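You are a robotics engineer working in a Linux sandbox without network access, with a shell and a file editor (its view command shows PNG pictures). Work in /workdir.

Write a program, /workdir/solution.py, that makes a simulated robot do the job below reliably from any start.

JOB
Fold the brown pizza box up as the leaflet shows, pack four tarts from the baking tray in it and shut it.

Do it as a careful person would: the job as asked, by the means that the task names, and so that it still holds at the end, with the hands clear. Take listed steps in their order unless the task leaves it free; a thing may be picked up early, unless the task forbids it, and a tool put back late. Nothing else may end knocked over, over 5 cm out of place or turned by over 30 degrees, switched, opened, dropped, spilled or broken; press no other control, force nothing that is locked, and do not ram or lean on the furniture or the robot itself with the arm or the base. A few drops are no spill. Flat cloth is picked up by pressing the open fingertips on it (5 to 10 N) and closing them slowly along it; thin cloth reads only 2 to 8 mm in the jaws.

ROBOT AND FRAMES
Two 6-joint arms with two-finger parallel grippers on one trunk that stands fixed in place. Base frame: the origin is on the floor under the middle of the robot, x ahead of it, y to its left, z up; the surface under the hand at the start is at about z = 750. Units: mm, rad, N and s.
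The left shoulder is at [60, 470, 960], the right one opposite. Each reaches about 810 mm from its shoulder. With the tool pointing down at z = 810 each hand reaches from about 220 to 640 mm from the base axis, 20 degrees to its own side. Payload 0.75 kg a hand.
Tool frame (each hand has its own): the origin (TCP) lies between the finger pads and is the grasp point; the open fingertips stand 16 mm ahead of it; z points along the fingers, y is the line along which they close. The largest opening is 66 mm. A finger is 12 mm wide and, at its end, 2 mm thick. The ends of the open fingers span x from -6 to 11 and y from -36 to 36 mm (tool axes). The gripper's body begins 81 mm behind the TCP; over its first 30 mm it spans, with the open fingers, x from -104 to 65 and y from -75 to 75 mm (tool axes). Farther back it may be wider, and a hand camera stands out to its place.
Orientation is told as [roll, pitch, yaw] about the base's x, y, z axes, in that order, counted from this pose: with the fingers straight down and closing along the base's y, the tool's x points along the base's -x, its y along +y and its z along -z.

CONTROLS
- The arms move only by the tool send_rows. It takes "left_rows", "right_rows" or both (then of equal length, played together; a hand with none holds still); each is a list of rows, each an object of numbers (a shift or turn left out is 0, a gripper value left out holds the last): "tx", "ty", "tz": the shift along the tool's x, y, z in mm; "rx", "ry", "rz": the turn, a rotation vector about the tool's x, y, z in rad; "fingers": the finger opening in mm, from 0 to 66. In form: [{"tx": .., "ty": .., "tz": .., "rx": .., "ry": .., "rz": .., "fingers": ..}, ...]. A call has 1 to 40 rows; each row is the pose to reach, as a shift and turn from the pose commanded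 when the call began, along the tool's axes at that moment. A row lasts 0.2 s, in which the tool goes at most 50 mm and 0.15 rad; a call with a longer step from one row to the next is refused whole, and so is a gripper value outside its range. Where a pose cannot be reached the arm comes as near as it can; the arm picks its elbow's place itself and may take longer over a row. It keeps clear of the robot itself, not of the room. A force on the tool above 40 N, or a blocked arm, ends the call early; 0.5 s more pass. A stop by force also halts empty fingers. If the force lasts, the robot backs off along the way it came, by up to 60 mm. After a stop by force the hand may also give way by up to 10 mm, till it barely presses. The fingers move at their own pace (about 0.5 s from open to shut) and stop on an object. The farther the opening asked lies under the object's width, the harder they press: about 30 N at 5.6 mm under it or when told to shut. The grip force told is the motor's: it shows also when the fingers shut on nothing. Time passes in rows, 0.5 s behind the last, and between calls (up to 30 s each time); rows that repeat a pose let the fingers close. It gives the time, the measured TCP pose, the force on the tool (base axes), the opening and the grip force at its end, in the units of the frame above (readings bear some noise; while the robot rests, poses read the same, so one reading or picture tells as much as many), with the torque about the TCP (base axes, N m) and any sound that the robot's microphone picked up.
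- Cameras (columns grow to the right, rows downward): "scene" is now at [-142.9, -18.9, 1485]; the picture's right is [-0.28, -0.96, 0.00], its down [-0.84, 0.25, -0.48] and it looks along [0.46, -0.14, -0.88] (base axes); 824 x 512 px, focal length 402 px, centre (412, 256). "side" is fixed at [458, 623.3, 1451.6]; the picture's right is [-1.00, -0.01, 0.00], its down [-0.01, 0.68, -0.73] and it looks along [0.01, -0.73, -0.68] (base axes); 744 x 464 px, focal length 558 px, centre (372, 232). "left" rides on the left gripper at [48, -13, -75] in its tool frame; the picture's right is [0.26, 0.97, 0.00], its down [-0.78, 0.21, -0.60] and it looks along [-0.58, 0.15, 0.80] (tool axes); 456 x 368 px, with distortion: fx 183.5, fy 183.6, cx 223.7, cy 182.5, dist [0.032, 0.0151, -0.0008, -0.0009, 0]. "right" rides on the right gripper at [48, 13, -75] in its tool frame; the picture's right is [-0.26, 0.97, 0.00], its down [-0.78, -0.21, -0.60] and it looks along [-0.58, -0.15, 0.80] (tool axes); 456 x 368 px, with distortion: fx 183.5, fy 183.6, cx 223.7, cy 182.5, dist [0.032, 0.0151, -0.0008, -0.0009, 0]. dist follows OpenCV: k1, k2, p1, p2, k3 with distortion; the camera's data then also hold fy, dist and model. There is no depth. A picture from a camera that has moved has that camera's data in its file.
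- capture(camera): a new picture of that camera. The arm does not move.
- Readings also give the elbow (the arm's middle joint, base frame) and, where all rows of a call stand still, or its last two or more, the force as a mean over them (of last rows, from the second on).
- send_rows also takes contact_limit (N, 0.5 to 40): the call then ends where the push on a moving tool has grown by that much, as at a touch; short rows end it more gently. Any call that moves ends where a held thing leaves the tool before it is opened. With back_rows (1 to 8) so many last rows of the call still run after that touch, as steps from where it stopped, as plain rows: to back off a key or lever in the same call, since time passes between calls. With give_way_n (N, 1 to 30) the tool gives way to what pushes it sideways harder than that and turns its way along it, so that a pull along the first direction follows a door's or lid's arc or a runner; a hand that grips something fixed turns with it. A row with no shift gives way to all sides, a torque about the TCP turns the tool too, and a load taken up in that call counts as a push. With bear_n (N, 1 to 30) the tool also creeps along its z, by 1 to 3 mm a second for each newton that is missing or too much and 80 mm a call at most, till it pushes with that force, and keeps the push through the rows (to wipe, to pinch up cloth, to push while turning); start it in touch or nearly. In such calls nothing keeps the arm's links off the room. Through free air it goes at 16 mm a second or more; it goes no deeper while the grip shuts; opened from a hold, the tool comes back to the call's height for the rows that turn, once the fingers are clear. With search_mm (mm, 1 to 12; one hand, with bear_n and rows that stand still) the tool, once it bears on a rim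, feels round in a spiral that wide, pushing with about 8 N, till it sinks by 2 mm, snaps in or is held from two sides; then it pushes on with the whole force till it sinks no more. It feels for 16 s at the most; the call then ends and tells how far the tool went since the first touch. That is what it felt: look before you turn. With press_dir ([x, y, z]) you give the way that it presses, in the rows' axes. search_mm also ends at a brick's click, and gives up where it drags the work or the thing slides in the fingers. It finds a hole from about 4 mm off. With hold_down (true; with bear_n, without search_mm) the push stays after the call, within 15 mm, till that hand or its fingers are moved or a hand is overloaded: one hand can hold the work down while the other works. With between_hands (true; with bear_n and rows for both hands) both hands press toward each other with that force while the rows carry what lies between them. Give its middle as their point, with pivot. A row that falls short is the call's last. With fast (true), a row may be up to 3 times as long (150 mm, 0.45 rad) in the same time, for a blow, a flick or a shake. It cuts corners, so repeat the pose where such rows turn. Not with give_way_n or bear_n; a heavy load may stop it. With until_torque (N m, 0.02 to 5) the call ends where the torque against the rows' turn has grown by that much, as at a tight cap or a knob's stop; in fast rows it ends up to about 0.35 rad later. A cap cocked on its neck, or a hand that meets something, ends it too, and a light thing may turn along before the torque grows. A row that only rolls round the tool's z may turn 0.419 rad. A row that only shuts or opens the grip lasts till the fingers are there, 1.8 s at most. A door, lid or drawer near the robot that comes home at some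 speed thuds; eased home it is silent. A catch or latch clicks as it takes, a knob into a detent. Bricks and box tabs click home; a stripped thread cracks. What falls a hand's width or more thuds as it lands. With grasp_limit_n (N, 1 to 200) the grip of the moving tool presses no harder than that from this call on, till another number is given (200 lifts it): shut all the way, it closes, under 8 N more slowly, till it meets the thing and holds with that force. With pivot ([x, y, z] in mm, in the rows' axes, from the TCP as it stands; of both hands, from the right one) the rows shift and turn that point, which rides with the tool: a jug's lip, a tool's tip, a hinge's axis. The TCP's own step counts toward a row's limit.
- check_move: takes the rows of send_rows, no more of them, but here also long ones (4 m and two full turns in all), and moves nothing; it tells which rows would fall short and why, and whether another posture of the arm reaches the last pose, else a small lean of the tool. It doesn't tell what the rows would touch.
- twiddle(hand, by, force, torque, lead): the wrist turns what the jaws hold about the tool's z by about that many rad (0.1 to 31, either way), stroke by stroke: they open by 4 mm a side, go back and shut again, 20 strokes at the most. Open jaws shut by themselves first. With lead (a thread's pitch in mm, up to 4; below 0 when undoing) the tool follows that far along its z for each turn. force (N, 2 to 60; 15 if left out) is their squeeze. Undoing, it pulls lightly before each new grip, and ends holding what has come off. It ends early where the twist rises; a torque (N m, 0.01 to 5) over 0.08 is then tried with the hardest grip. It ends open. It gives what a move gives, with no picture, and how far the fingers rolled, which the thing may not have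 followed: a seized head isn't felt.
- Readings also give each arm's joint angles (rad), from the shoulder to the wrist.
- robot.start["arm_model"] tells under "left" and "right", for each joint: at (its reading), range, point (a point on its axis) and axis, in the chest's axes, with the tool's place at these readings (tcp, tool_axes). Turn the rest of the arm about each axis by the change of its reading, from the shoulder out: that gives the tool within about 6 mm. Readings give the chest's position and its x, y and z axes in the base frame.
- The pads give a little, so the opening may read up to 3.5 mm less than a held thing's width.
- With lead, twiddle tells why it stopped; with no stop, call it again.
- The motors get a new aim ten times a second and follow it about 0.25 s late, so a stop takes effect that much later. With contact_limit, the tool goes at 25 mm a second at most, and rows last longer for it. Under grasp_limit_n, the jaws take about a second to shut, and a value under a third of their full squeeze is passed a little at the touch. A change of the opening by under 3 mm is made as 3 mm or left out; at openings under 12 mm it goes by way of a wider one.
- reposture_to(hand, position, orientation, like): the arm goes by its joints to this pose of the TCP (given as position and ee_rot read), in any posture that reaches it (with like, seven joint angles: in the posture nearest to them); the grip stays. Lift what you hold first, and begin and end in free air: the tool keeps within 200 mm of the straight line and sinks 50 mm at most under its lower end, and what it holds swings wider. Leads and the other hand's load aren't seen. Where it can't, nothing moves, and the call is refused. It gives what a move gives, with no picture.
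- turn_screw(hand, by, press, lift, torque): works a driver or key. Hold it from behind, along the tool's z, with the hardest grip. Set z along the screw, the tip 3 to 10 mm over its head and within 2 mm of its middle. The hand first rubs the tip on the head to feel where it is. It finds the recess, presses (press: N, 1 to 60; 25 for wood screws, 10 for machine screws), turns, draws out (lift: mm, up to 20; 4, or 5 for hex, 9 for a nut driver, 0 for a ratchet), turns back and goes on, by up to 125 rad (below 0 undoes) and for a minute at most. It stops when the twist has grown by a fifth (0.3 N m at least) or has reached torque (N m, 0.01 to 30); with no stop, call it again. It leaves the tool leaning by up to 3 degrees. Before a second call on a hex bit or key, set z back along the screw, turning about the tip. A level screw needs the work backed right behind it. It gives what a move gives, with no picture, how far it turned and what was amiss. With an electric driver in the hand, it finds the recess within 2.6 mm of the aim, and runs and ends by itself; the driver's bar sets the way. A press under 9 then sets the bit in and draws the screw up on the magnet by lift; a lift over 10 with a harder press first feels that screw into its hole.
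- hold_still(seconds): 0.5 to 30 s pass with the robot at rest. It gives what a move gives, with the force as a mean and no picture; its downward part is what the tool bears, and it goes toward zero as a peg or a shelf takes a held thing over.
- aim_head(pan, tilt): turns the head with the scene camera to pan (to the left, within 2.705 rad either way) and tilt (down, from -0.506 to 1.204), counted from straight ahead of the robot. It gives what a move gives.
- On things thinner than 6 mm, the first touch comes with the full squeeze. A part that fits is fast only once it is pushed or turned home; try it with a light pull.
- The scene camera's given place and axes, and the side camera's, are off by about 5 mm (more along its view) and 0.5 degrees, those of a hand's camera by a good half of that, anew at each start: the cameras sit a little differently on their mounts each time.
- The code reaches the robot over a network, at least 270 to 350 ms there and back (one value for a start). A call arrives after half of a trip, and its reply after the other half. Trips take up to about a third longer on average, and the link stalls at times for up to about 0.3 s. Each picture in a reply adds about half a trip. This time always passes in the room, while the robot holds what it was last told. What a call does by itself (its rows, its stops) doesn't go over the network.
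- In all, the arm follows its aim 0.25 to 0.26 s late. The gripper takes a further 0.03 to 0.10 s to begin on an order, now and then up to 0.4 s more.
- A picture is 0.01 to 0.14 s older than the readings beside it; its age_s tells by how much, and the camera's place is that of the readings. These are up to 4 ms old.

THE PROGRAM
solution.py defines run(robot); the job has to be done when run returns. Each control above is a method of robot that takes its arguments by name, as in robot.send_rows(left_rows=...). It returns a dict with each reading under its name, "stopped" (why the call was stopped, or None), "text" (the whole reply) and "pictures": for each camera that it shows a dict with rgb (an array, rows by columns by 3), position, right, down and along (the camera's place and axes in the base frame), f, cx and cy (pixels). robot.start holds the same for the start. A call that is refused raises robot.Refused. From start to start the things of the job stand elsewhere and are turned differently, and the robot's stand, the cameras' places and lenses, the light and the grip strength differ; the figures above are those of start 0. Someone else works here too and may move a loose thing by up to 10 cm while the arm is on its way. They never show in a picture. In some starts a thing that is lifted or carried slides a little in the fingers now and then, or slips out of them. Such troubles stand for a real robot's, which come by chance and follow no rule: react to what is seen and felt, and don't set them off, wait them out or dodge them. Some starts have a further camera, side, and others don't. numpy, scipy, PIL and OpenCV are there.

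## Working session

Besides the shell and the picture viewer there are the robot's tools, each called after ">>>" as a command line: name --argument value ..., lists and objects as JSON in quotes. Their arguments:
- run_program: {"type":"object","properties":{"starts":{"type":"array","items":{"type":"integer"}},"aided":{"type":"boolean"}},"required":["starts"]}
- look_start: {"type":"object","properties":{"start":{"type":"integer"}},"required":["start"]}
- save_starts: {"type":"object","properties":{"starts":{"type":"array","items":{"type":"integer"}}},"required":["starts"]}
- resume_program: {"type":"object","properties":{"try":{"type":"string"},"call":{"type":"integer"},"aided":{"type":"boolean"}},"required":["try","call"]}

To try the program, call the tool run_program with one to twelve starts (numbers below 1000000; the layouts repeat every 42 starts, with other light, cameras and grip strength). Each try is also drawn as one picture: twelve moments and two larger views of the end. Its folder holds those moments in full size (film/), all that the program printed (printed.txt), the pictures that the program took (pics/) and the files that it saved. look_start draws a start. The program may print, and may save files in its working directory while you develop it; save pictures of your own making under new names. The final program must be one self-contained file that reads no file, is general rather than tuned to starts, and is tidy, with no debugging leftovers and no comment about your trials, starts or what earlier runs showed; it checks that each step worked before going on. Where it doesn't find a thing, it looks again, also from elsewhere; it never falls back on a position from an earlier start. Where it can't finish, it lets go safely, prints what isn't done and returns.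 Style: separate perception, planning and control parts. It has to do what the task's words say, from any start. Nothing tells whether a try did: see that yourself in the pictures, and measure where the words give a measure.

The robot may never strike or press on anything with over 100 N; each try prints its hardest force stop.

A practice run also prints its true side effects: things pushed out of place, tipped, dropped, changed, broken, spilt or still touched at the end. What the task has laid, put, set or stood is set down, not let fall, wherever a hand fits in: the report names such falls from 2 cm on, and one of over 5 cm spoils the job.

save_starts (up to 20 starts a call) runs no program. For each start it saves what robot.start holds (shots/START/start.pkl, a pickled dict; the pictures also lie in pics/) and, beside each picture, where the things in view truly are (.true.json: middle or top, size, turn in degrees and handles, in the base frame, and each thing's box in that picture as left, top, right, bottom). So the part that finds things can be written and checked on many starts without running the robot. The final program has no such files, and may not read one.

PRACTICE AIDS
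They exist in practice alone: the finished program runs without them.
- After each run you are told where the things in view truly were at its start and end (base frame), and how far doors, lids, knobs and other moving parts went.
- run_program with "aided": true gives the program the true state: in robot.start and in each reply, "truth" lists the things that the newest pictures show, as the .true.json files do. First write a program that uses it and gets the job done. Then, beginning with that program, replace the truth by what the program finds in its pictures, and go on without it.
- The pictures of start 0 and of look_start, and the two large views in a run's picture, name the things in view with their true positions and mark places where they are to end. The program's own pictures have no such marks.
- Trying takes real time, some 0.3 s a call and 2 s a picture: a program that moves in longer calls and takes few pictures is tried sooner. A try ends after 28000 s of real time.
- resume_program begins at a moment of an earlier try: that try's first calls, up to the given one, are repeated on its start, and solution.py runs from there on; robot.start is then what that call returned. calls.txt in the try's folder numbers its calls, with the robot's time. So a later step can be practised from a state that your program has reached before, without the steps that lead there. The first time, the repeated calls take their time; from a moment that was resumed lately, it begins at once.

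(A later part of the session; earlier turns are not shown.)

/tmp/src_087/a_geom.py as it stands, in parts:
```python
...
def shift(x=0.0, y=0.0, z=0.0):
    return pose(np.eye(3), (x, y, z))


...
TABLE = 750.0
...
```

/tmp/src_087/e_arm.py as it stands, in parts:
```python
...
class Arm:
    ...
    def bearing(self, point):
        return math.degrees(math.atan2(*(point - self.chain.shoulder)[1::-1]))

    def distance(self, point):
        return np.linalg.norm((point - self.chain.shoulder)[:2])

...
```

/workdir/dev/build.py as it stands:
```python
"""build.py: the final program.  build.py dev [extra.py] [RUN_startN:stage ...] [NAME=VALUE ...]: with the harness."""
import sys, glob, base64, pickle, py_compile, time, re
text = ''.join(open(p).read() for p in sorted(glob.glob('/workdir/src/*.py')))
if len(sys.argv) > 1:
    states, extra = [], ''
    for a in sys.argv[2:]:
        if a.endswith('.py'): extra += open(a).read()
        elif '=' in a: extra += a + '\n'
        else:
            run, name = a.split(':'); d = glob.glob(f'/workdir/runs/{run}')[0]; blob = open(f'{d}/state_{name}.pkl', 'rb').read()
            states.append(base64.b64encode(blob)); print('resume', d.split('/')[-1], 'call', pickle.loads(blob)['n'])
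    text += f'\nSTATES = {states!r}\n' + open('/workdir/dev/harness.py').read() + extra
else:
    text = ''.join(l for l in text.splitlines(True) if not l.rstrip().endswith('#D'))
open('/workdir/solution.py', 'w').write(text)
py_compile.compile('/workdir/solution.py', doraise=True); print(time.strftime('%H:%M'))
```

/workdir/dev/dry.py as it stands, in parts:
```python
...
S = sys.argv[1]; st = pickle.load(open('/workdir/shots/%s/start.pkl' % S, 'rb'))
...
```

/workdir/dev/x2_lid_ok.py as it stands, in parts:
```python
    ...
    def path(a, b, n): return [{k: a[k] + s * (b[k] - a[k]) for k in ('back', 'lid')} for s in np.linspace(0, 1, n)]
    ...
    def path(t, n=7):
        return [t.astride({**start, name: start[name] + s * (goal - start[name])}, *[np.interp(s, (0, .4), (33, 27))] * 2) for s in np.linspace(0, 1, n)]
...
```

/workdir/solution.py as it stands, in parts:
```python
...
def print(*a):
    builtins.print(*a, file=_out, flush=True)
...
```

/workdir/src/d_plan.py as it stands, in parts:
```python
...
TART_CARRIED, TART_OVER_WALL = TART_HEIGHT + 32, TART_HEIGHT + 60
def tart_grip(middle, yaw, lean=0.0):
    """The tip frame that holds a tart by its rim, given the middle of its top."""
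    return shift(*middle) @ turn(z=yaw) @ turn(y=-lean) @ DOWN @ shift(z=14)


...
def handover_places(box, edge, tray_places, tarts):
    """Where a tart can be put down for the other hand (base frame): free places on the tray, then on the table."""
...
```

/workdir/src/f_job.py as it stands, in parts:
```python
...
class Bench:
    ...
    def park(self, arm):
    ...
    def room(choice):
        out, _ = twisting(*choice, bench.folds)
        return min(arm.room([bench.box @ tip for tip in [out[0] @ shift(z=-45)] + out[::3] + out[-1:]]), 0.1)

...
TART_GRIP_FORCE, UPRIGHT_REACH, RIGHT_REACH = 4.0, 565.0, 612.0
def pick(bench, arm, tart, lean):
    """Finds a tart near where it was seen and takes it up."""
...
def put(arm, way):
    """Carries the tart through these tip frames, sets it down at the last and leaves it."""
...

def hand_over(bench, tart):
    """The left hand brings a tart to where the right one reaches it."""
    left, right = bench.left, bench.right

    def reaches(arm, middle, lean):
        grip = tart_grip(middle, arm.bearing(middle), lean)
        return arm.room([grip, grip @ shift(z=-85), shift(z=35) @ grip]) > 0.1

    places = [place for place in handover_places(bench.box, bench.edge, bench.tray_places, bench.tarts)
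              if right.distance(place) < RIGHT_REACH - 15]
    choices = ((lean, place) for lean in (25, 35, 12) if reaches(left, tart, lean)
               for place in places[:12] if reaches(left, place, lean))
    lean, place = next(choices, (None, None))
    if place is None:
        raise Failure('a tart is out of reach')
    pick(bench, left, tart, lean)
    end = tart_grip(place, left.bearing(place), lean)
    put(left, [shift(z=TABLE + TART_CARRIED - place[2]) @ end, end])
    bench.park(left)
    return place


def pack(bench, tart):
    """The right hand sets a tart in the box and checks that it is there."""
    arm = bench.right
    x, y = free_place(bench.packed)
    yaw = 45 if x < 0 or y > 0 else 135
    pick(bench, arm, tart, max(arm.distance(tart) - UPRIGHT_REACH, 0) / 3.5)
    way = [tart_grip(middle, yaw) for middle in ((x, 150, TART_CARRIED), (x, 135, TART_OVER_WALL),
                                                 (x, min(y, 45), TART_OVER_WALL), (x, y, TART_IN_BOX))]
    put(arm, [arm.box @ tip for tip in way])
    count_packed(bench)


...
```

View /workdir/runs/092_start115/film.png

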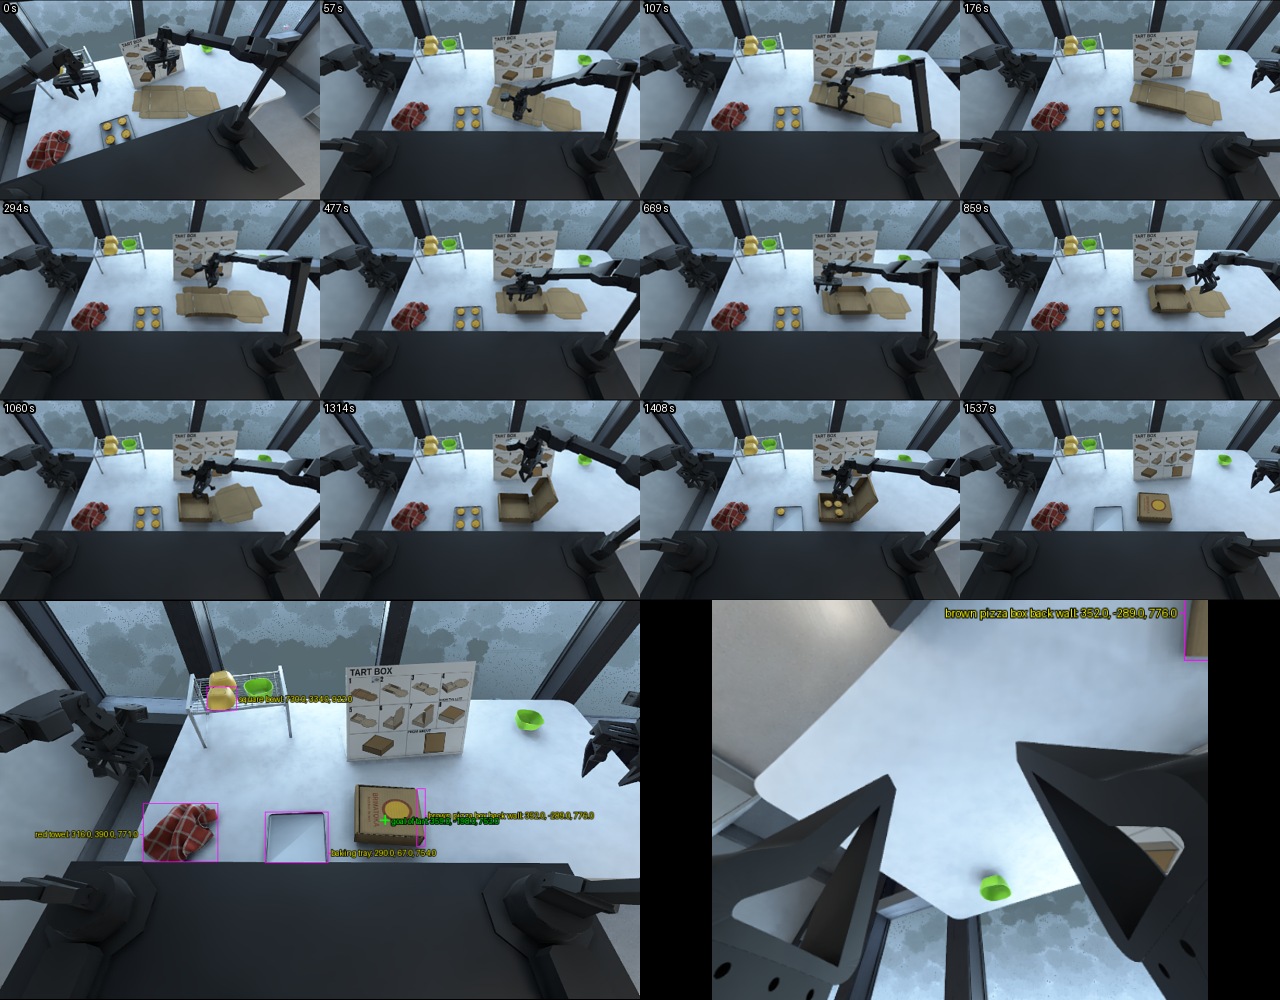

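```bash
cd /workdir && grep -n "def on_lid" -B12 -A80 src/d_plan.py | sed -n 1,110p; grep -h "TRUE guided\|TRUE harder\| harder " runs/092_*/out.txt | cut -c1-120
```

```text
319-
320-
321-# ---- shutting ----
322-
323-SHUT = {'back': 89, 'lid': 93, 'flap': 87}
324-AJAR = {'back': 87, 'lid': 81, 'flap': 88}
325-HALF_SHUT = {'back': 90, 'lid': 68}
326-LID_LET_GO = between({'back': 44, 'lid': 38, 'flap': 55}, {'back': 60, 'lid': 62}, 6) + [HALF_SHUT, AJAR, SHUT]
327-SHUTTING_X = -20.0
328-FRONT_VIEW = shift(-25, 150, 105) @ turn(y=-12) @ turn(x=-18) @ turn(z=-90) @ DOWN
329-
330-
331:def on_lid(flipped, back, lid, lean, gap, along=55.0, width=OPEN, forward=0.0, down=0.0):
332-    """A step with one fingertip on the lid, this far along it from its crease, and the other behind the back wall."""
333-    spot = apply(panel_frames({'back': back, 'lid': lid})['lid'], (SHUTTING_X, -139.5 - along, 0))
334-    tip = shift(*spot) @ shift(0, -gap) @ turn(x=lean) @ shift(0, -width / 2 - 1) @ turn(z=180 * flipped) @ DOWN
335-    return Step(tip, width, np.array([0, forward, -down]))
336-
337-
338-def lowering(flipped, folds):
339-    """Steps that push the back wall upright, which keeps the wings off the ears,
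340-    and then bring the lid down till its flap hangs before the front wall."""
341-    back, lid = folds['back'], min(folds['lid'], 44)
342-    way = np.array([(back, lid, 52, 25, 20, 26, 0, 0), (back, lid, 52, 0, 20, 26, 0, 0),
343-                    (70, lid + 6, 54, -2, 18, 28, 2.5, 0), (90, lid + 9, 54, -3, 18, 30, 4.5, 0.5),
344-                    (90, 58, 45, -3, 38, 50, 4.5, 2), (90, 68, 37, -3, 55, OPEN, 3, 3)])
345-    return [on_lid(flipped, *(a + share * (b - a))) for a, b in zip(way, way[1:]) for share in np.linspace(0, 1, 6)[1:]]
346-
347-
348-def lid_press(flipped, angle, force):
349-    """Steps that press the lid down to this angle, while the rear fingertip keeps the box from sliding back."""
350-    lean, gap = 37 - (angle - 68) * 0.85, np.interp(angle, (68, 82), (-7, -10.5))
351-    return [on_lid(flipped, 90, angle, lean, gap, forward=1.5, down=force)] * 3
352-
353-
354-def box_stop(y, z):
355-    """The left hand's shut fingertips before the front wall, with the hand leaning away from the lid."""
356-    return Step(shift(SHUTTING_X, y + 2, z) @ turn(x=-38) @ DOWN, 0.0)
357-
358-
359-def fence(y, z, push=0.0):
360-    """The narrow side of the left hand's shut fingers as a nearly upright fence that begins at this place."""
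361-    tip = shift(SHUTTING_X, y, z) @ turn(y=-18) @ turn(x=-24) @ shift(y=5) @ turn(z=-90) @ DOWN
362-    return Step(tip, 0.0, np.array([0, -push, 0]))
363-
364-
365-def guiding(folds):
366-    """Steps that lead before the hanging flap's edge, and those that push it in over the front wall."""
367-    z = max(apply(panel_frames(folds)['flap'], (0, -350, 0))[2] - 8, WALL + 22)
368-    way = [(104, z, 0), (97, z - 3, 1), (91, z - 7, 2), (91, z - 7, 2), (84, z - 11, 2.5), (79, z - 14, 3),
369-           (76, z - 16, 3), (76, z - 16, 3), (76, 63, 3), (76, 58, 3), (76, 58, 3)]
370-    return [fence(y, z) for y in (135, 120, 114, 114)], [fence(*place) for place in way]
371-
372-
373-# ---- the tarts ----
374-
375-TARTS = 4
376-TART_PLACES = [(-31, -25), (31, -25), (31, 36), (-31, 36)]
377-TART_IN_BOX = CARD + TART_HEIGHT
378-TART_CARRIED, TART_OVER_WALL = TART_HEIGHT + 32, TART_HEIGHT + 60
379-
380-
381-def tart_grip(middle, yaw, lean=0.0):
382-    """The tip frame that holds a tart by its rim, given the middle of its top."""
383-    return shift(*middle) @ turn(z=yaw) @ turn(y=-lean) @ DOWN @ shift(z=14)
384-
385-
386-def in_box(box, tart):
387-    return np.abs(apply(inv(box), tart)[:2]).max() < 80
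388-
389-
390-def beside_box(box, tart):
391-    x, y, _ = apply(inv(box), tart)
392-    return y > 105 or (y > -60 and abs(x) > 105)
393-
394-
395-def clear_yaw(box, tart, yaw):
396-    """The hand's yaw for a tart: close to the box, its fingers must shut along the wall."""
397-    x, y, _ = np.abs(apply(inv(box), tart))
398-    return yaw if max(x, y) > 145 else heading(box) + math.copysign(90, yaw) * (y > x)
399-
400-
401-def free_place(packed):
402-    """The next place in the box, given the places of the tarts that are in it."""
403-    def gap(place):
404-        return min([np.linalg.norm(tart[:2] - place) for tart in packed], default=np.inf)
405-
406-    spare = [(x, y) for y in range(-35, 46, 5) for x in range(-45, 46, 5)]
407-    return next((place for place in TART_PLACES if gap(place) > 2 * TART_RADIUS + 2), None) or max(spare, key=gap)
408-
409-
410-def handover_places(box, edge, tray_places, tarts):
411-    """Where a tart can be put down for the other hand (base frame): free places on the tray, then on the table."""
  TRUE guided [366 -201 -2] [88, 73, 104] [71.4 105.4] [74.3 67.5]
676 harder tip [-20 -60 48] err [-0 -2 4] F [-4 -7 17] w66 g1
  TRUE harder [366 -201 -2] [90, 78, 107] [79.1 84.5] [75.4 46.7]
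  TRUE guided [358 -188 -2] [85, 76, 105] [69.4 104.6] [72.0 66.7]
716 harder tip [-20 -62 48] err [-0 -5 4] F [-6 -9 19] w66 g0
  TRUE harder [358 -187 -2] [87, 80, 107] [76.2 86.3] [73.0 48.4]
  TRUE guided [365 -214 -1] [88, 72, 106] [70.6 108.5] [73.5 70.6]
711 harder tip [-18 -61 48] err [2 -4 4] F [-5 -8 22] w66 g1
  TRUE harder [366 -213 -1] [90, 76, 109] [78.1 89.2] [74.7 51.4]
  TRUE guided [350 -204 -1] [86, 73, 104] [67.7 111.6] [72.3 73.8]
620 harder tip [-20 -61 50] err [-0 -3 6] F [-5 -8 24] w66 g0
  TRUE harder [351 -203 -1] [89, 76, 110] [76.0 93.9] [73.0 56.1]
  TRUE guided [362 -197 -4] [86, 73, 106] [67.8 111.2] [71.2 73.4]
601 harder tip [-16 -58 51] err [4 0 7] F [-3 -8 20] w66 g0
  TRUE harder [363 -197 -4] [90, 75, 110] [76.8 93.6] [73.6 55.8]
  TRUE guided [367 -184 -2] [86, 74, 103] [68.5 108.4] [73.2 70.7]
652 harder tip [-19 -62 47] err [1 -4 3] F [-3 -7 17] w66 g0
  TRUE harder [367 -184 -2] [87, 83, 106] [77.1 79.7] [73.5 41.9]
  TRUE guided [364 -180 2] [86, 76, 103] [69.2 105.6] [73.4 67.8]
622 harder tip [-21 -58 46] err [-1 -0 2] F [-1 -5 10] w66 g0
  TRUE harder [362 -182 2] [87, 83, 105] [76.9 80.0] [73.7 42.2]
  TRUE guided [359 -196 -1] [88, 71, 107] [68.7 112.1] [71.5 74.2]
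726 harder tip [-20 -60 48] err [0 -3 4] F [-3 -6 17] w66 g0
  TRUE harder [359 -196 -1] [90, 76, 108] [78.2 88.7] [74.7 50.8]
  TRUE guided [353 -195 -2] [88, 74, 103] [71.3 105.1] [75.1 67.3]
738 harder tip [-23 -63 42] err [-3 -5 -2] F [-1 -4 3] w66 g0
  TRUE harder [353 -200 -2] [87, 88, 90] [79.2 63.9] [82.5 26.0]
  TRUE guided [369 -193 -2] [87, 74, 106] [71.0 104.1] [72.4 66.1]
653 harder tip [-16 -60 49] err [4 -2 5] F [-6 -9 25] w66 g1
  TRUE harder [369 -193 -2] [90, 75, 109] [77.2 92.5] [73.9 54.6]
  TRUE guided [346 -181 -4] [86, 73, 107] [68.6 109.5] [71.1 71.6]
677 harder tip [-19 -61 48] err [1 -3 4] F [-6 -9 21] w66 g0
  TRUE harder [347 -181 -4] [88, 79, 107] [76.7 87.5] [73.8 49.6]
```

```bash
cd /workdir && cat dev/ed.py && python3 - <<'EOF'
import re
p='/workdir/src/f_job.py'
s=open(p).read()
a=s.index('def hand_over(bench, tart):'); b=s.index('def pack(bench, tart):')
new='''def hand_over(bench, tart):
    """The left hand brings a tart nearer to the right one, if it can.  Returns where the tart then is."""
    left, right = bench.left, bench.right

    def reaches(middle, lean):
        grip = tart_grip(middle, left.bearing(middle), lean)
        return left.room([grip, grip @ shift(z=-85), shift(z=35) @ grip]) > 0.1

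    others = [other for other in bench.tarts if other is not tart]
    places = [place for place in handover_places(bench.box, bench.edge, bench.tray_places, others)
              if right.distance(place) < right.distance(tart) - 15]
    places.sort(key=lambda place: max(right.distance(place), RIGHT_REACH - 15))
    choices = ((lean, place) for lean in (25, 35, 12) if reaches(tart, lean)
               for place in places[:12] if reaches(place, lean))
    lean, place = next(choices, (None, None))
    if place is None:
        return tart
    pick(bench, left, tart, lean)
    end = tart_grip(place, left.bearing(place), lean)
    put(left, [shift(z=TABLE + TART_CARRIED - place[2]) @ end, end])
    bench.park(left)
    return place


'''
s=s[:a]+new+s[b:]
open(p,'w').write(s)
EOF
grep -n "def find_loose_tarts" -A22 src/f_job.py; grep -n "def distance" -A5 src/e_arm.py; sed -n 175,212p runs/092_start143/out.txt | cut -c1-170
```

```text
import glob
def rep(a, b, count=1):
    hits = [p for p in sorted(glob.glob('/workdir/src/*.py')) if a in open(p).read()]
    assert len(hits) == 1, (len(hits), a)
    s = open(hits[0]).read(); assert count == 0 or s.count(a) == count, (s.count(a), a)
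    open(hits[0], 'w').write(s.replace(a, b))
def between(a, b, new):
    hits = [p for p in sorted(glob.glob('/workdir/src/*.py')) if a in open(p).read()]
    assert len(hits) == 1, (len(hits), a)
    s = open(hits[0]).read(); i = s.index(a); j = s.index(b, i + 1) if b else len(s)
    open(hits[0], 'w').write(s[:i] + new + s[j:])
104:    def find_loose_tarts(self):
105-        for view in self.scene_views():
106-            self.note_tarts(view)
107-            if len(self.tarts) + len(self.packed) >= TARTS:
108-                return
109-            self.park(self.right)
110-        if not self.tarts:
111-            raise Failure('no more tarts were found')
112-
113-    def match(self, arm, view, box, spread, guesses):
114-        """The best fit of the box to a hand's picture, starting from this frame; None if it is poor."""
115-        calibration = arm.calibration
116-        if spread:
117-            calibration.expect_box(box, spread, spread / 3)
118-        seen_at, doubt = calibration.predict(arm.joints())
119-        fit = max((fit_box(view, seen_at, inv(calibration.mount), doubt, self.shape.guessing(guess, self.guess_doubt))
120-                   for guess in guesses), key=clarity)
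121-        return fit if fit and fit.matched >= max(25, 1.3 * fit.missed) and fit.surprise < 60 else None
122-
123-    def rematch(self, arm, view, spread, poor):
124-        """After a poor fit: an earlier look may have settled on the wrong folds, or the box may have slid far."""
125-        fit = self.match(arm, view, self.box, spread, self.last_guesses)
126-        if clarity(fit) > 0.25:
52:    def distance(self, point):
53-        return np.linalg.norm((point - self.chain.shoulder)[:2])
54-
55-    def seen_mount(self, view):
56-        """The camera's place on the tool as the open fingers show it, or else as stated."""
57-        mount = find_mount(view, self.stated_mount) if self.reading('width') > OPEN - 1 else None
== stage 7 packing the tarts call 473 t1243
476 lookR 112/12 s0 [359 -198 0] z-0 T[354 -189 1] top=83(93) inner=96(86)
477 packed [0.29, 0.26, 0.41, 0.39, 0.37, 0.37] T [124 291 14] [123 207 14] [40 293 14] [39 209 14]
481 tart right [396 12] [395.0 11.5] T[389 21 764] [0.3, 0.29, 0.26, 0.48, 0.46, 0.38]
483 tart right [396 12] [395.5 11.6] T[389 21 764] [0.49, 0.48, 0.38, 0.25]
486 gripped tip [39 210 7] err [1 -0 -2] F [-0 -1 3] w47 g5
492 lookR 110/10 s0 [359 -198 0] z-0 T[354 -189 1] top=83(93) inner=96(86)
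493 packed [-29 -24] [0.39, 0.38, 0.36, 0.3] T [-28 -26 13] [123 207 14] [40 293 14] [124 291 14]
497 tart left [472 22] [472.5 21.8] T[473 20 764] [0.35, 0.29, 0.26, 0.2, 0.4, 0.39]
499 tart left [472 22] [472.3 22.3] T[473 20 764] [0.42, 0.41]
502 gripped tip [127 207 12] err [4 -2 0] F [-2 2 2] w45 g2
510 tart right [380 6] [378.9 6.3] T[372 15 764] [0.49, 0.48, 0.38]
512 tart right [380 6] [379.2 6.5] T[372 15 764] [0.48, 0.47, 0.36]
515 gripped tip [18 208 9] err [-3 3 -1] F [-4 -2 3] w45 g3
521 lookR 112/7 s0 [359 -198 0] z0 T[354 -189 1] top=83(93) inner=96(86)
522 packed [-29 -26] [29 -24] [0.39, 0.37, 0.29, 0.26] T [-28 -26 13] [28 -25 13] [40 293 14] [124 292 14]
526 tart left [390 106] [389.4 106.0] T[389 105 764] [0.35, 0.3, 0.19, 0.44, 0.2]
528 tart left [390 106] [388.6 106.2] T[389 105 764] [0.46, 0.31]
531 gripped tip [42 292 12] err [2 -1 0] F [-1 0 1] w45 g3
539 tart right [380 6] [380.1 5.7] T[373 14 764] [0.49, 0.38]
541 tart right [380 6] [379.9 5.5] T[373 14 764] [0.49, 0.36]
544 gripped tip [22 202 9] err [-0 -2 -1] F [-3 -4 1] w46 g4
550 lookR 114/5 s0 [359 -197 0] z-0 T[354 -189 1] top=83(93) inner=96(86)
551 packed [-29 -25] [29 -25] [31 35] [0.38, 0.29, 0.26, 0.26] T [-28 -26 13] [28 -25 13] [32 35 13] [124 292 14]
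555 tart left [474 106] [473.5 105.8] T[473 105 764] [0.3, 0.19, 0.4]
557 tart left [472 106] [472.4 106.8] T[473 105 764] [0.43]
560 gripped tip [127 293 12] err [2 -0 1] F [-4 2 0] w46 g3
568 tart right [380 4] [379.6 3.3] T[373 12 764] [0.48]
Setback: a tart is not where it was seen.
570 TROUBLE a tart is not where it was seen pick:1874 < pack:1931 < pack_tarts:2108
577 scan 0.72 [353 -193 0] T[354 -189 1]
579 lookR 151/6 s0 [359 -196 0] z-0 T[354 -189 1] 
582 lookR 113/7 s0 [359 -197 0] z0 T[354 -189 1] top=83(93) inner=96(86)
583 packed [-29 -25] [31 35] [29 -25] [0.32, 0.19, 0.4, 0.29, 0.26, 0.26] T [-28 -26 13] [28 -25 13] [32 35 13] [93 250 14]
Setback: a tart is out of reach.
585 TROUBLE a tart is out of reach hand_over:1918 < pack_tarts:2107
592 scan 0.73 [353 -193 0] T[354 -189 1]
594 lookR 148/4 s0 [359 -196 1] z-0 T[354 -189 1] 
```

```bash
cd /workdir && python3 dev/build.py dev >/dev/null && (timeout 500 python3 dev/dry.py 3 2>&1 | tail -5); cat > /tmp/ho.py <<'EOF'
import sys, pickle, numpy as np
sys.path.insert(0,'/workdir')
import solution as S
box = S.shift(359,-197,S.TABLE)
tray=[np.array([x,y,773.]) for x,y in ((395,12),(472,22),(390,106),(474,106))]
tart=np.array([443,63,773.])
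for edge in (250,300,340):
    print(edge,[p.round().tolist() for p in S.handover_places(box,edge,tray,[])][:6])
EOF
python3 /tmp/ho.py
```

```text
3 sim time 1227
250 [[395.0, 12.0, 773.0], [472.0, 22.0, 773.0], [390.0, 106.0, 773.0], [474.0, 106.0, 773.0], [305.0, -40.0, 770.0], [295.0, -20.0, 770.0]]
300 [[395.0, 12.0, 773.0], [472.0, 22.0, 773.0], [390.0, 106.0, 773.0], [474.0, 106.0, 773.0], [555.0, -40.0, 770.0]]
340 [[395.0, 12.0, 773.0], [472.0, 22.0, 773.0], [390.0, 106.0, 773.0], [474.0, 106.0, 773.0], [555.0, -40.0, 770.0]]
```

```bash
cd /workdir && python3 dev/build.py && wc -l solution.py && awk 'length>120' solution.py | wc -l && grep -n "#D\|truth\|tell\|peek\|open(" solution.py | head; python3 -m pyflakes solution.py 2>&1 | head; python3 -c "import ast;ast.parse(open('solution.py').read())"; cp solution.py /tmp/solution_093.py; cp -r src /tmp/src_093
```

```text
11:34
2120 solution.py
0
python3.13: No module named pyflakes
```

>>> run_program --starts '[143,221,32,33,34,35,36,37,38,39,40,41]'

```text
start 143: the program ran to its end; ended at 1594 s after 657 calls; force stops 0; side effects: none; picture: runs/093_start143/film.png
truly, at the start (base frame, mm): brown pizza box middle [392.0, -259.0, 751.0], turned -171.0 degrees; tart middle [473.0, 104.0, 764.0], turned 180.0 degrees; brown pizza box inside top [393.0, -261.0, 753.0], turned -171.0 degrees; tart middle [473.0, 20.0, 764.0], turned -80.0 degrees; tart middle [389.0, 105.0, 764.0], turned -130.0 degrees; tart middle [389.0, 21.0, 764.0], turned -30.0 degrees; baking tray middle [431.0, 62.0, 754.0], turned 180.0 degrees; brown pizza box right side middle [283.0, -277.0, 751.0], turned to 0.0 degrees (shut 90.0, open 0.0); brown pizza box front wall middle [374.0, -145.0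, 751.0], turned to -0.0 degrees (shut 90.0, open 0.0); brown pizza box left side middle [502.0, -241.0, 751.0], turned to 0.0 degrees (shut 90.0, open 0.0); brown pizza box back wall middle [411.0, -373.0, 751.0], turned to -0.0 degrees (shut 90.0, open 0.0); brown pizza box wall top middle [369.0, -118.0, 751.0], turned to -0.0 degrees (shut 90.0, open 0.0); brown pizza box right front ear middle [264.0, -161.0, 751.0], turned to -0.0 degrees (shut 90.0, open 0.0); brown pizza box left front ear middle [482.0, -125.0, 751.0], turned to -0.0 degrees (shut 90.0, open 0.0); brown pizza box right back ear middle [302.0, -390.0, 751.0], turned to 0.0 degrees (shut 90.0, open 0.0); brown pizza box inner wall middle [365.0, -91.0, 751.0], turned to 0.0 degrees (shut 90.0, open 0.0)
truly, at the end (base frame, mm): brown pizza box middle [356.0, -176.0, 751.0], turned -180.0 degrees; tart middle [323.0, -206.0, 763.0], turned -40.0 degrees; brown pizza box inside top [356.0, -177.0, 753.0], turned -180.0 degrees; tart middle [387.0, -199.0, 763.0], turned 6.0 degrees; tart middle [389.0, -136.0, 763.0], turned -152.0 degrees; tart middle [325.0, -139.0, 763.0], turned 154.0 degrees; red towel middle [416.0, 340.0, 771.0], its own corners [[446.0, 391.0, 751.0], [460.0, 277.0, 751.0], [414.0, 302.0, 787.0], [389.0, 446.0, 751.0]], 27% lying open; brown pizza box right back ear middle [297.0, -265.0, 776.0], turned to 89.4 degrees (shut 90.0, open 0.0); brown pizza box back wall middle [356.0, -268.0, 776.0], turned to 87.5 degrees (shut 90.0, open 0.0); brown pizza box left back ear middle [416.0, -264.0, 776.0], turned to 89.4 degrees (shut 90.0, open 0.0)
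truly, parts that move: brown pizza box right side turns from 90 (shut) to 0 (open) degrees: 0 at the start, 0 to 140.2 on the way, 89.7 at the end; brown pizza box front wall turns from 90 (shut) to 0 (open) degrees: -0 at the start, -0.3 to 90.8 on the way, 89.4 at the end; brown pizza box left side turns from 90 (shut) to 0 (open) degrees: 0 at the start, 0 to 137.9 on the way, 89.6 at the end; brown pizza box back wall turns from 90 (shut) to 0 (open) degrees: -0 at the start, -0.7 to 90.5 on the way, 87.5 at the end; brown pizza box wall top turns from 90 (shut) to 0 (open) degrees: -0 at the start, -0.1 to 95.1 on the way, 91.9 at the end; brown pizza box right front ear turns from 90 (shut) to 0 (open) degrees: -0 at the start, -11.8 to 150.8 on the way, 89.6 at the end; brown pizza box left front ear turns from 90 (shut) to 0 (open) degrees: -0 at the start, -4.9 to 149.3 on the way, 89.6 at the end; brown pizza box right back ear turns from 90 (shut) to 0 (open) degrees: 0 at the start, -11.8 to 149.4 on the way, 89.4 at the end
Setback: a tart is not where it was seen.
The box is folded, packed with four tarts and shut.

start 221: the program ran to its end; ended at 1595 s after 663 calls; force stops 1, the hardest at 40 N; side effects: none; picture: runs/093_start221/film.png
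truly, at the start (base frame, mm): brown pizza box middle [421.0, -241.0, 751.0], turned 148.0 degrees; tart middle [582.0, 196.0, 764.0], turned 14.0 degrees; brown pizza box inside top [420.0, -243.0, 753.0], turned 148.0 degrees; tart middle [498.0, 189.0, 764.0], turned -86.0 degrees; tart middle [504.0, 106.0, 764.0], turned -36.0 degrees; tart middle [588.0, 112.0, 764.0], turned 64.0 degrees; brown pizza box right side middle [328.0, -182.0, 751.0], turned to 0.0 degrees (shut 90.0, open 0.0); brown pizza box right front ear middle [391.0, -83.0, 751.0], turned to 0.0 degrees (shut 90.0, open 0.0); brown pizza box front wall middle [483.0, -143.0, 751.0], turned to -0.0 degrees (shut 90.0, open 0.0); brown pizza box right back ear middle [266.0, -279.0, 751.0], turned to 0.0 degrees (shut 90.0, open 0.0); brown pizza box wall top middle [498.0, -120.0, 751.0], turned to -0.0 degrees (shut 90.0, open 0.0); brown pizza box inner wall middle [513.0, -98.0, 751.0], turned to -0.0 degrees (shut 90.0, open 0.0); brown pizza box back wall middle [359.0, -339.0, 751.0], turned to -0.0 degrees (shut 90.0, open 0.0); brown pizza box left side middle [515.0, -301.0, 751.0], turned to -0.0 degrees (shut 90.0, open 0.0); red towel middle [416.0, 440.0, 771.0], its own corners [[446.0, 491.0, 751.0], [460.0, 377.0, 751.0], [414.0, 402.0, 787.0], [389.0, 546.0, 751.0]], 27% lying open; brown pizza box left front ear middle [578.0, -201.0, 751.0], turned to -0.0 degrees (shut 90.0, open 0.0)
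truly, at the end (base frame, mm): brown pizza box middle [346.0, -195.0, 751.0], turned 178.0 degrees; tart middle [317.0, -220.0, 763.0], turned -65.0 degrees; brown pizza box inside top [346.0, -197.0, 753.0], turned 178.0 degrees; tart middle [372.0, -225.0, 763.0], turned 120.0 degrees; tart middle [382.0, -159.0, 763.0], turned -122.0 degrees; tart middle [318.0, -158.0, 763.0], turned -26.0 degrees; red towel middle [416.0, 440.0, 771.0], its own corners [[446.0, 491.0, 751.0], [460.0, 377.0, 751.0], [414.0, 402.0, 787.0], [389.0, 546.0, 751.0]], 27% lying open; brown pizza box right back ear middle [284.0, -282.0, 776.0], turned to 89.4 degrees (shut 90.0, open 0.0); brown pizza box back wall middle [343.0, -288.0, 776.0], turned to 87.5 degrees (shut 90.0, open 0.0); brown pizza box left back ear middle [403.0, -285.0, 776.0], turned to 89.4 degrees (shut 90.0, open 0.0); baking tray middle [543.0, 151.0, 754.0], turned -86.0 degrees
truly, parts that move: brown pizza box right side turns from 90 (shut) to 0 (open) degrees: 0 at the start, 0 to 142.8 on the way, 89.7 at the end; brown pizza box right front ear turns from 90 (shut) to 0 (open) degrees: 0 at the start, -18.6 to 150.6 on the way, 89.6 at the end; brown pizza box front wall turns from 90 (shut) to 0 (open) degrees: -0 at the start, -0.2 to 90.5 on the way, 89.4 at the end; brown pizza box right back ear turns from 90 (shut) to 0 (open) degrees: 0 at the start, -18.6 to 149.5 on the way, 89.4 at the end; brown pizza box wall top turns from 90 (shut) to 0 (open) degrees: -0 at the start, -0.4 to 95.1 on the way, 91.8 at the end; brown pizza box inner wall turns from 90 (shut) to 0 (open) degrees: -0 at the start, -0.1 to 155.3 on the way, 87.5 at the end; brown pizza box back wall turns from 90 (shut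) to 0 (open) degrees: -0 at the start, -2.3 to 90.5 on the way, 87.5 at the end; brown pizza box left side turns from 90 (shut) to 0 (open) degrees: -0 at the start, -0 to 136.3 on the way, 89.5 at the end
Setback: the right arm was stopped in row 12 (right hand): the force on the tool passed its limit at 40 N (the readings are from after the stop); the commanded pose is now the measured one.
The box is folded, packed with four tarts and shut.

start 32: the program ran to its end; ended at 1506 s after 624 calls; force stops 0; side effects: none; picture: runs/093_start32/film.png
truly, at the start (base frame, mm): brown pizza box middle [321.0, -301.0, 751.0], turned 170.0 degrees; tart middle [456.0, 99.0, 764.0], turned 65.0 degrees; brown pizza box inside top [321.0, -303.0, 753.0], turned 170.0 degrees; tart middle [364.0, 175.0, 764.0], turned -85.0 degrees; tart middle [372.0, 91.0, 764.0], turned -35.0 degrees; tart middle [448.0, 183.0, 764.0], turned 15.0 degrees; brown pizza box front wall middle [342.0, -187.0, 751.0], turned to -0.0 degrees (shut 90.0, open 0.0); brown pizza box wall top middle [347.0, -160.0, 751.0], turned to -0.0 degrees (shut 90.0, open 0.0); brown pizza box inner wall middle [352.0, -134.0, 751.0], turned to 0.0 degrees (shut 90.0, open 0.0); brown pizza box left front ear middle [451.0, -205.0, 751.0], turned to -0.0 degrees (shut 90.0, open 0.0); brown pizza box right front ear middle [233.0, -166.0, 751.0], turned to -0.0 degrees (shut 90.0, open 0.0); brown pizza box left side middle [430.0, -321.0, 751.0], turned to 0.0 degrees (shut 90.0, open 0.0); brown pizza box right side middle [212.0, -281.0, 751.0], turned to 0.0 degrees (shut 90.0, open 0.0); baking tray middle [410.0, 137.0, 754.0], turned -85.0 degrees; brown pizza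 box back wall middle [301.0, -415.0, 751.0], turned to -0.0 degrees (shut 90.0, open 0.0); box leaflet middle [670.0, -308.0, 883.0], turned -79.0 degrees
truly, at the end (base frame, mm): brown pizza box middle [359.0, -191.0, 751.0], turned 179.0 degrees; tart middle [326.0, -218.0, 763.0], turned -51.0 degrees; brown pizza box inside top [359.0, -193.0, 753.0], turned 179.0 degrees; tart middle [383.0, -215.0, 763.0], turned 130.0 degrees; tart middle [392.0, -155.0, 763.0], turned -107.0 degrees; tart middle [327.0, -156.0, 763.0], turned -14.0 degrees; red towel middle [316.0, 390.0, 771.0], its own corners [[346.0, 441.0, 751.0], [360.0, 327.0, 751.0], [314.0, 352.0, 787.0], [289.0, 496.0, 751.0]], 27% lying open; baking tray middle [410.0, 137.0, 754.0], turned -85.0 degrees; brown pizza box right back ear middle [297.0, -278.0, 775.0], turned to 89.4 degrees (shut 90.0, open 0.0); brown pizza box back wall middle [357.0, -283.0, 776.0], turned to 87.8 degrees (shut 90.0, open 0.0); brown pizza box left back ear middle [416.0, -281.0, 776.0], turned to 89.4 degrees (shut 90.0, open 0.0)
truly, parts that move: brown pizza box front wall turns from 90 (shut) to 0 (open) degrees: -0 at the start, -0.5 to 90.6 on the way, 89.5 at the end; brown pizza box wall top turns from 90 (shut) to 0 (open) degrees: -0 at the start, -0.1 to 95.2 on the way, 89.3 at the end; brown pizza box inner wall turns from 90 (shut) to 0 (open) degrees: 0 at the start, 0 to 146.6 on the way, 91.2 at the end; brown pizza box left front ear turns from 90 (shut) to 0 (open) degrees: -0 at the start, -7.1 to 147.9 on the way, 89.6 at the end; brown pizza box right front ear turns from 90 (shut) to 0 (open) degrees: -0 at the start, -26.5 to 150.9 on the way, 89.6 at the end; brown pizza box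 left side turns from 90 (shut) to 0 (open) degrees: 0 at the start, 0 to 139.5 on the way, 89.6 at the end; brown pizza box right side turns from 90 (shut) to 0 (open) degrees: 0 at the start, 0 to 145.7 on the way, 89.9 at the end; brown pizza box back wall turns from 90 (shut) to 0 (open) degrees: -0 at the start, -3.4 to 90.5 on the way, 87.8 at the end
The box is folded, packed with four tarts and shut.

start 33: the program ran to its end; ended at 1957 s after 795 calls; force stops 0; side effects: none; picture: runs/093_start33/film.png
truly, at the start (base frame, mm): brown pizza box middle [441.0, -165.0, 751.0], turned -170.0 degrees; tart middle [466.0, 218.0, 764.0], turned 80.0 degrees; brown pizza box inside top [441.0, -167.0, 753.0], turned -170.0 degrees; tart middle [393.0, 176.0, 764.0], turned 30.0 degrees; tart middle [424.0, 291.0, 764.0], turned 180.0 degrees; tart middle [351.0, 249.0, 764.0], turned 130.0 degrees; brown pizza box right front ear middle [311.0, -70.0, 751.0], turned to -0.0 degrees (shut 90.0, open 0.0); brown pizza box front wall middle [420.0, -52.0, 751.0], turned to -0.0 degrees (shut 90.0, open 0.0); brown pizza box wall top middle [415.0, -25.0, 751.0], turned to -0.0 degrees (shut 90.0, open 0.0); brown pizza box inner wall middle [410.0, 2.0, 751.0], turned to 0.0 degrees (shut 90.0, open 0.0); brown pizza box right side middle [332.0, -186.0, 751.0], turned to 0.0 degrees (shut 90.0, open 0.0); baking tray middle [409.0, 233.0, 754.0], turned 30.0 degrees; brown pizza box left front ear middle [528.0, -30.0, 751.0], turned to -0.0 degrees (shut 90.0, open 0.0); brown pizza box left side middle [550.0, -145.0, 751.0], turned to 0.0 degrees (shut 90.0, open 0.0); brown pizza box right back ear middle [353.0, -299.0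, 751.0], turned to 0.0 degrees (shut 90.0, open 0.0); brown pizza box back wall middle [462.0, -279.0, 751.0], turned to -0.0 degrees (shut 90.0, open 0.0)
truly, at the end (base frame, mm): brown pizza box middle [361.0, -198.0, 751.0], turned -180.0 degrees; tart middle [334.0, -222.0, 763.0], turned 6.0 degrees; brown pizza box inside top [361.0, -200.0, 753.0], turned -180.0 degrees; tart middle [388.0, -225.0, 763.0], turned -169.0 degrees; tart middle [391.0, -165.0, 763.0], turned 45.0 degrees; tart middle [330.0, -163.0, 763.0], turned 140.0 degrees; red towel middle [366.0, 490.0, 771.0], its own corners [[396.0, 541.0, 751.0], [410.0, 427.0, 751.0], [364.0, 452.0, 787.0], [339.0, 596.0, 751.0]], 27% lying open; baking tray middle [409.0, 233.0, 754.0], turned 30.0 degrees; brown pizza box right back ear middle [302.0, -287.0, 776.0], turned to 89.4 degrees (shut 90.0, open 0.0); brown pizza box back wall middle [361.0, -291.0, 776.0], turned to 87.4 degrees (shut 90.0, open 0.0); brown pizza box left back ear middle [421.0, -286.0, 776.0], turned to 89.4 degrees (shut 90.0, open 0.0)
truly, parts that move: brown pizza box right front ear turns from 90 (shut) to 0 (open) degrees: -0 at the start, -14.6 to 151.5 on the way, 89.6 at the end; brown pizza box front wall turns from 90 (shut) to 0 (open) degrees: -0 at the start, -0.2 to 90.8 on the way, 89.4 at the end; brown pizza box wall top turns from 90 (shut) to 0 (open) degrees: -0 at the start, -0.1 to 95.1 on the way, 90.8 at the end; brown pizza box inner wall turns from 90 (shut) to 0 (open) degrees: 0 at the start, -0.6 to 155 on the way, 88.9 at the end; brown pizza box right side turns from 90 (shut) to 0 (open) degrees: 0 at the start, 0 to 141.4 on the way, 89.8 at the end; brown pizza box left front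 ear turns from 90 (shut) to 0 (open) degrees: -0 at the start, -7.8 to 149.1 on the way, 89.6 at the end; brown pizza box left side turns from 90 (shut) to 0 (open) degrees: 0 at the start, 0 to 139.9 on the way, 89.5 at the end; brown pizza box right back ear turns from 90 (shut) to 0 (open) degrees: 0 at the start, -14.9 to 150.2 on the way, 89.4 at the end
The box is folded, packed with four tarts and shut.

start 34: the program ran to its end; ended at 1491 s after 611 calls; force stops 1, the hardest at 41 N; side effects: none; picture: runs/093_start34/film.png
truly, at the start (base frame, mm): brown pizza box middle [307.0, -296.0, 751.0], turned -164.0 degrees; tart middle [417.0, 108.0, 764.0], turned 86.0 degrees; brown pizza box inside top [307.0, -297.0, 753.0], turned -164.0 degrees; tart middle [499.0, 88.0, 764.0], turned 136.0 degrees; tart middle [479.0, 6.0, 764.0], turned 36.0 degrees; tart middle [397.0, 26.0, 764.0], turned -14.0 degrees; brown pizza box left side middle [413.0, -264.0, 751.0], turned to 0.0 degrees (shut 90.0, open 0.0); brown pizza box left front ear middle [380.0, -152.0, 751.0], turned to -0.0 degrees (shut 90.0, open 0.0); brown pizza box left back ear middle [445.0, -375.0, 751.0], turned to 0.0 degrees (shut 90.0, open 0.0); baking tray middle [448.0, 57.0, 754.0], turned -14.0 degrees; brown pizza box front wall middle [274.0, -185.0, 751.0], turned to -0.0 degrees (shut 90.0, open 0.0); brown pizza box back wall middle [339.0, -407.0, 751.0], turned to -0.0 degrees (shut 90.0, open 0.0); brown pizza box wall top middle [266.0, -158.0, 751.0], turned to -0.0 degrees (shut 90.0, open 0.0); box leaflet middle [689.0, -348.0, 883.0], turned -84.0 degrees; brown pizza box inner wall middle [259.0, -132.0, 751.0], turned to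 0.0 degrees (shut 90.0, open 0.0); brown pizza box left lid wing middle [468.0, -487.0, 751.0], turned to 0.0 degrees (shut 90.0, open 0.0)
truly, at the end (base frame, mm): brown pizza box middle [360.0, -203.0, 751.0], turned 176.0 degrees; tart middle [323.0, -228.0, 763.0], turned -27.0 degrees; brown pizza box inside top [360.0, -205.0, 753.0], turned 176.0 degrees; tart middle [387.0, -230.0, 763.0], turned 94.0 degrees; tart middle [394.0, -167.0, 763.0], turned 54.0 degrees; tart middle [334.0, -162.0, 763.0], turned 100.0 degrees; red towel middle [316.0, 340.0, 771.0], its own corners [[346.0, 391.0, 751.0], [360.0, 277.0, 751.0], [314.0, 302.0, 787.0], [289.0, 446.0, 751.0]], 27% lying open; brown pizza box right back ear middle [295.0, -287.0, 776.0], turned to 89.4 degrees (shut 90.0, open 0.0); brown pizza box back wall middle [354.0, -295.0, 776.0], turned to 87.5 degrees (shut 90.0, open 0.0); brown pizza box left back ear middle [414.0, -295.0, 776.0], turned to 89.4 degrees (shut 90.0, open 0.0)
truly, parts that move: brown pizza box left side turns from 90 (shut) to 0 (open) degrees: 0 at the start, 0 to 137.1 on the way, 89.6 at the end; brown pizza box left front ear turns from 90 (shut) to 0 (open) degrees: -0 at the start, -3.8 to 149.2 on the way, 89.6 at the end; brown pizza box left back ear turns from 90 (shut) to 0 (open) degrees: 0 at the start, -3.9 to 150.7 on the way, 89.4 at the end; brown pizza box front wall turns from 90 (shut) to 0 (open) degrees: -0 at the start, -0.2 to 90.6 on the way, 89.4 at the end; brown pizza box back wall turns from 90 (shut) to 0 (open) degrees: -0 at the start, -2.4 to 90.5 on the way, 87.5 at the end; brown pizza box wall top turns from 90 (shut) to 0 (open) degrees: -0 at the start, -0.1 to 95.1 on the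 way, 91.7 at the end; brown pizza box inner wall turns from 90 (shut) to 0 (open) degrees: 0 at the start, -0.2 to 155 on the way, 87.5 at the end; brown pizza box left lid wing turns from 90 (shut) to 0 (open) degrees: 0 at the start, 0 to 151 on the way, 88.1 at the end
Setback: the right arm was stopped in row 25 (right hand): the force on the tool passed its limit at 41 N (the readings are from after the stop); the commanded pose is now the measured one.
The box is folded, packed with four tarts and shut.

start 35: the program ran to its end; ended at 1700 s after 725 calls; force stops 1, the hardest at 42 N; side effects: none; picture: runs/093_start35/film.png
truly, at the start (base frame, mm): brown pizza box middle [479.0, -214.0, 751.0], turned -161.0 degrees; tart middle [540.0, 188.0, 764.0], turned 137.0 degrees; brown pizza box inside top [480.0, -216.0, 753.0], turned -161.0 degrees; tart middle [478.0, 245.0, 764.0], turned -173.0 degrees; tart middle [421.0, 183.0, 764.0], turned -73.0 degrees; tart middle [483.0, 126.0, 764.0], turned -123.0 degrees; brown pizza box right front ear middle [337.0, -138.0, 751.0], turned to -0.0 degrees (shut 90.0, open 0.0); brown pizza box inner wall middle [425.0, -53.0, 751.0], turned to 0.0 degrees (shut 90.0, open 0.0); brown pizza box wall top middle [433.0, -78.0, 751.0], turned to -0.0 degrees (shut 90.0, open 0.0); brown pizza box front wall middle [442.0, -104.0, 751.0], turned to -0.0 degrees (shut 90.0, open 0.0); brown pizza box right side middle [374.0, -249.0, 751.0], turned to 0.0 degrees (shut 90.0, open 0.0); baking tray middle [480.0, 185.0, 754.0], turned 137.0 degrees; brown pizza box left front ear middle [546.0, -67.0, 751.0], turned to -0.0 degrees (shut 90.0, open 0.0); brown pizza box right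 back ear middle [412.0, -359.0, 751.0], turned to 0.0 degrees (shut 90.0, open 0.0); brown pizza box left side middle [584.0, -178.0, 751.0], turned to 0.0 degrees (shut 90.0, open 0.0)
truly, at the end (base frame, mm): brown pizza box middle [394.0, -199.0, 751.0], turned 178.0 degrees; tart middle [364.0, -221.0, 763.0], turned -149.0 degrees; brown pizza box inside top [394.0, -201.0, 753.0], turned 178.0 degrees; tart middle [421.0, -225.0, 763.0], turned -12.0 degrees; tart middle [428.0, -162.0, 763.0], turned 100.0 degrees; tart middle [364.0, -162.0, 763.0], turned 149.0 degrees; red towel middle [466.0, 490.0, 771.0], its own corners [[496.0, 541.0, 751.0], [510.0, 427.0, 751.0], [464.0, 452.0, 787.0], [439.0, 596.0, 751.0]], 27% lying open; baking tray middle [480.0, 185.0, 754.0], turned 137.0 degrees; brown pizza box right back ear middle [332.0, -286.0, 775.0], turned to 89.4 degrees (shut 90.0, open 0.0); brown pizza box back wall middle [391.0, -292.0, 776.0], turned to 87.5 degrees (shut 90.0, open 0.0); brown pizza box left back ear middle [451.0, -289.0, 776.0], turned to 89.4 degrees (shut 90.0, open 0.0)
truly, parts that move: brown pizza box right front ear turns from 90 (shut) to 0 (open) degrees: -0 at the start, -24.6 to 149.2 on the way, 89.6 at the end; brown pizza box inner wall turns from 90 (shut) to 0 (open) degrees: 0 at the start, -0.5 to 155.5 on the way, 87.4 at the end; brown pizza box wall top turns from 90 (shut) to 0 (open) degrees: -0 at the start, -0 to 95 on the way, 91.8 at the end; brown pizza box front wall turns from 90 (shut) to 0 (open) degrees: -0 at the start, -0.3 to 90.6 on the way, 89.4 at the end; brown pizza box right side turns from 90 (shut) to 0 (open) degrees: 0 at the start, 0 to 145 on the way, 90.5 at the end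; brown pizza box left front ear turns from 90 (shut) to 0 (open) degrees: -0 at the start, -4.3 to 147.3 on the way, 89.6 at the end; brown pizza box right back ear turns from 90 (shut) to 0 (open) degrees: 0 at the start, -24.6 to 149 on the way, 89.4 at the end; brown pizza box left side turns from 90 (shut) to 0 (open) degrees: 0 at the start, 0 to 137.5 on the way, 89.6 at the end
Setback: the right arm was stopped in row 25 (right hand): the force on the tool passed its limit at 42 N (the readings are from after the stop); the commanded pose is now the measured one.
The box is folded, packed with four tarts and shut.

start 36: the program ran to its end; ended at 1731 s after 706 calls; force stops 0; side effects: none; picture: runs/093_start36/film.png
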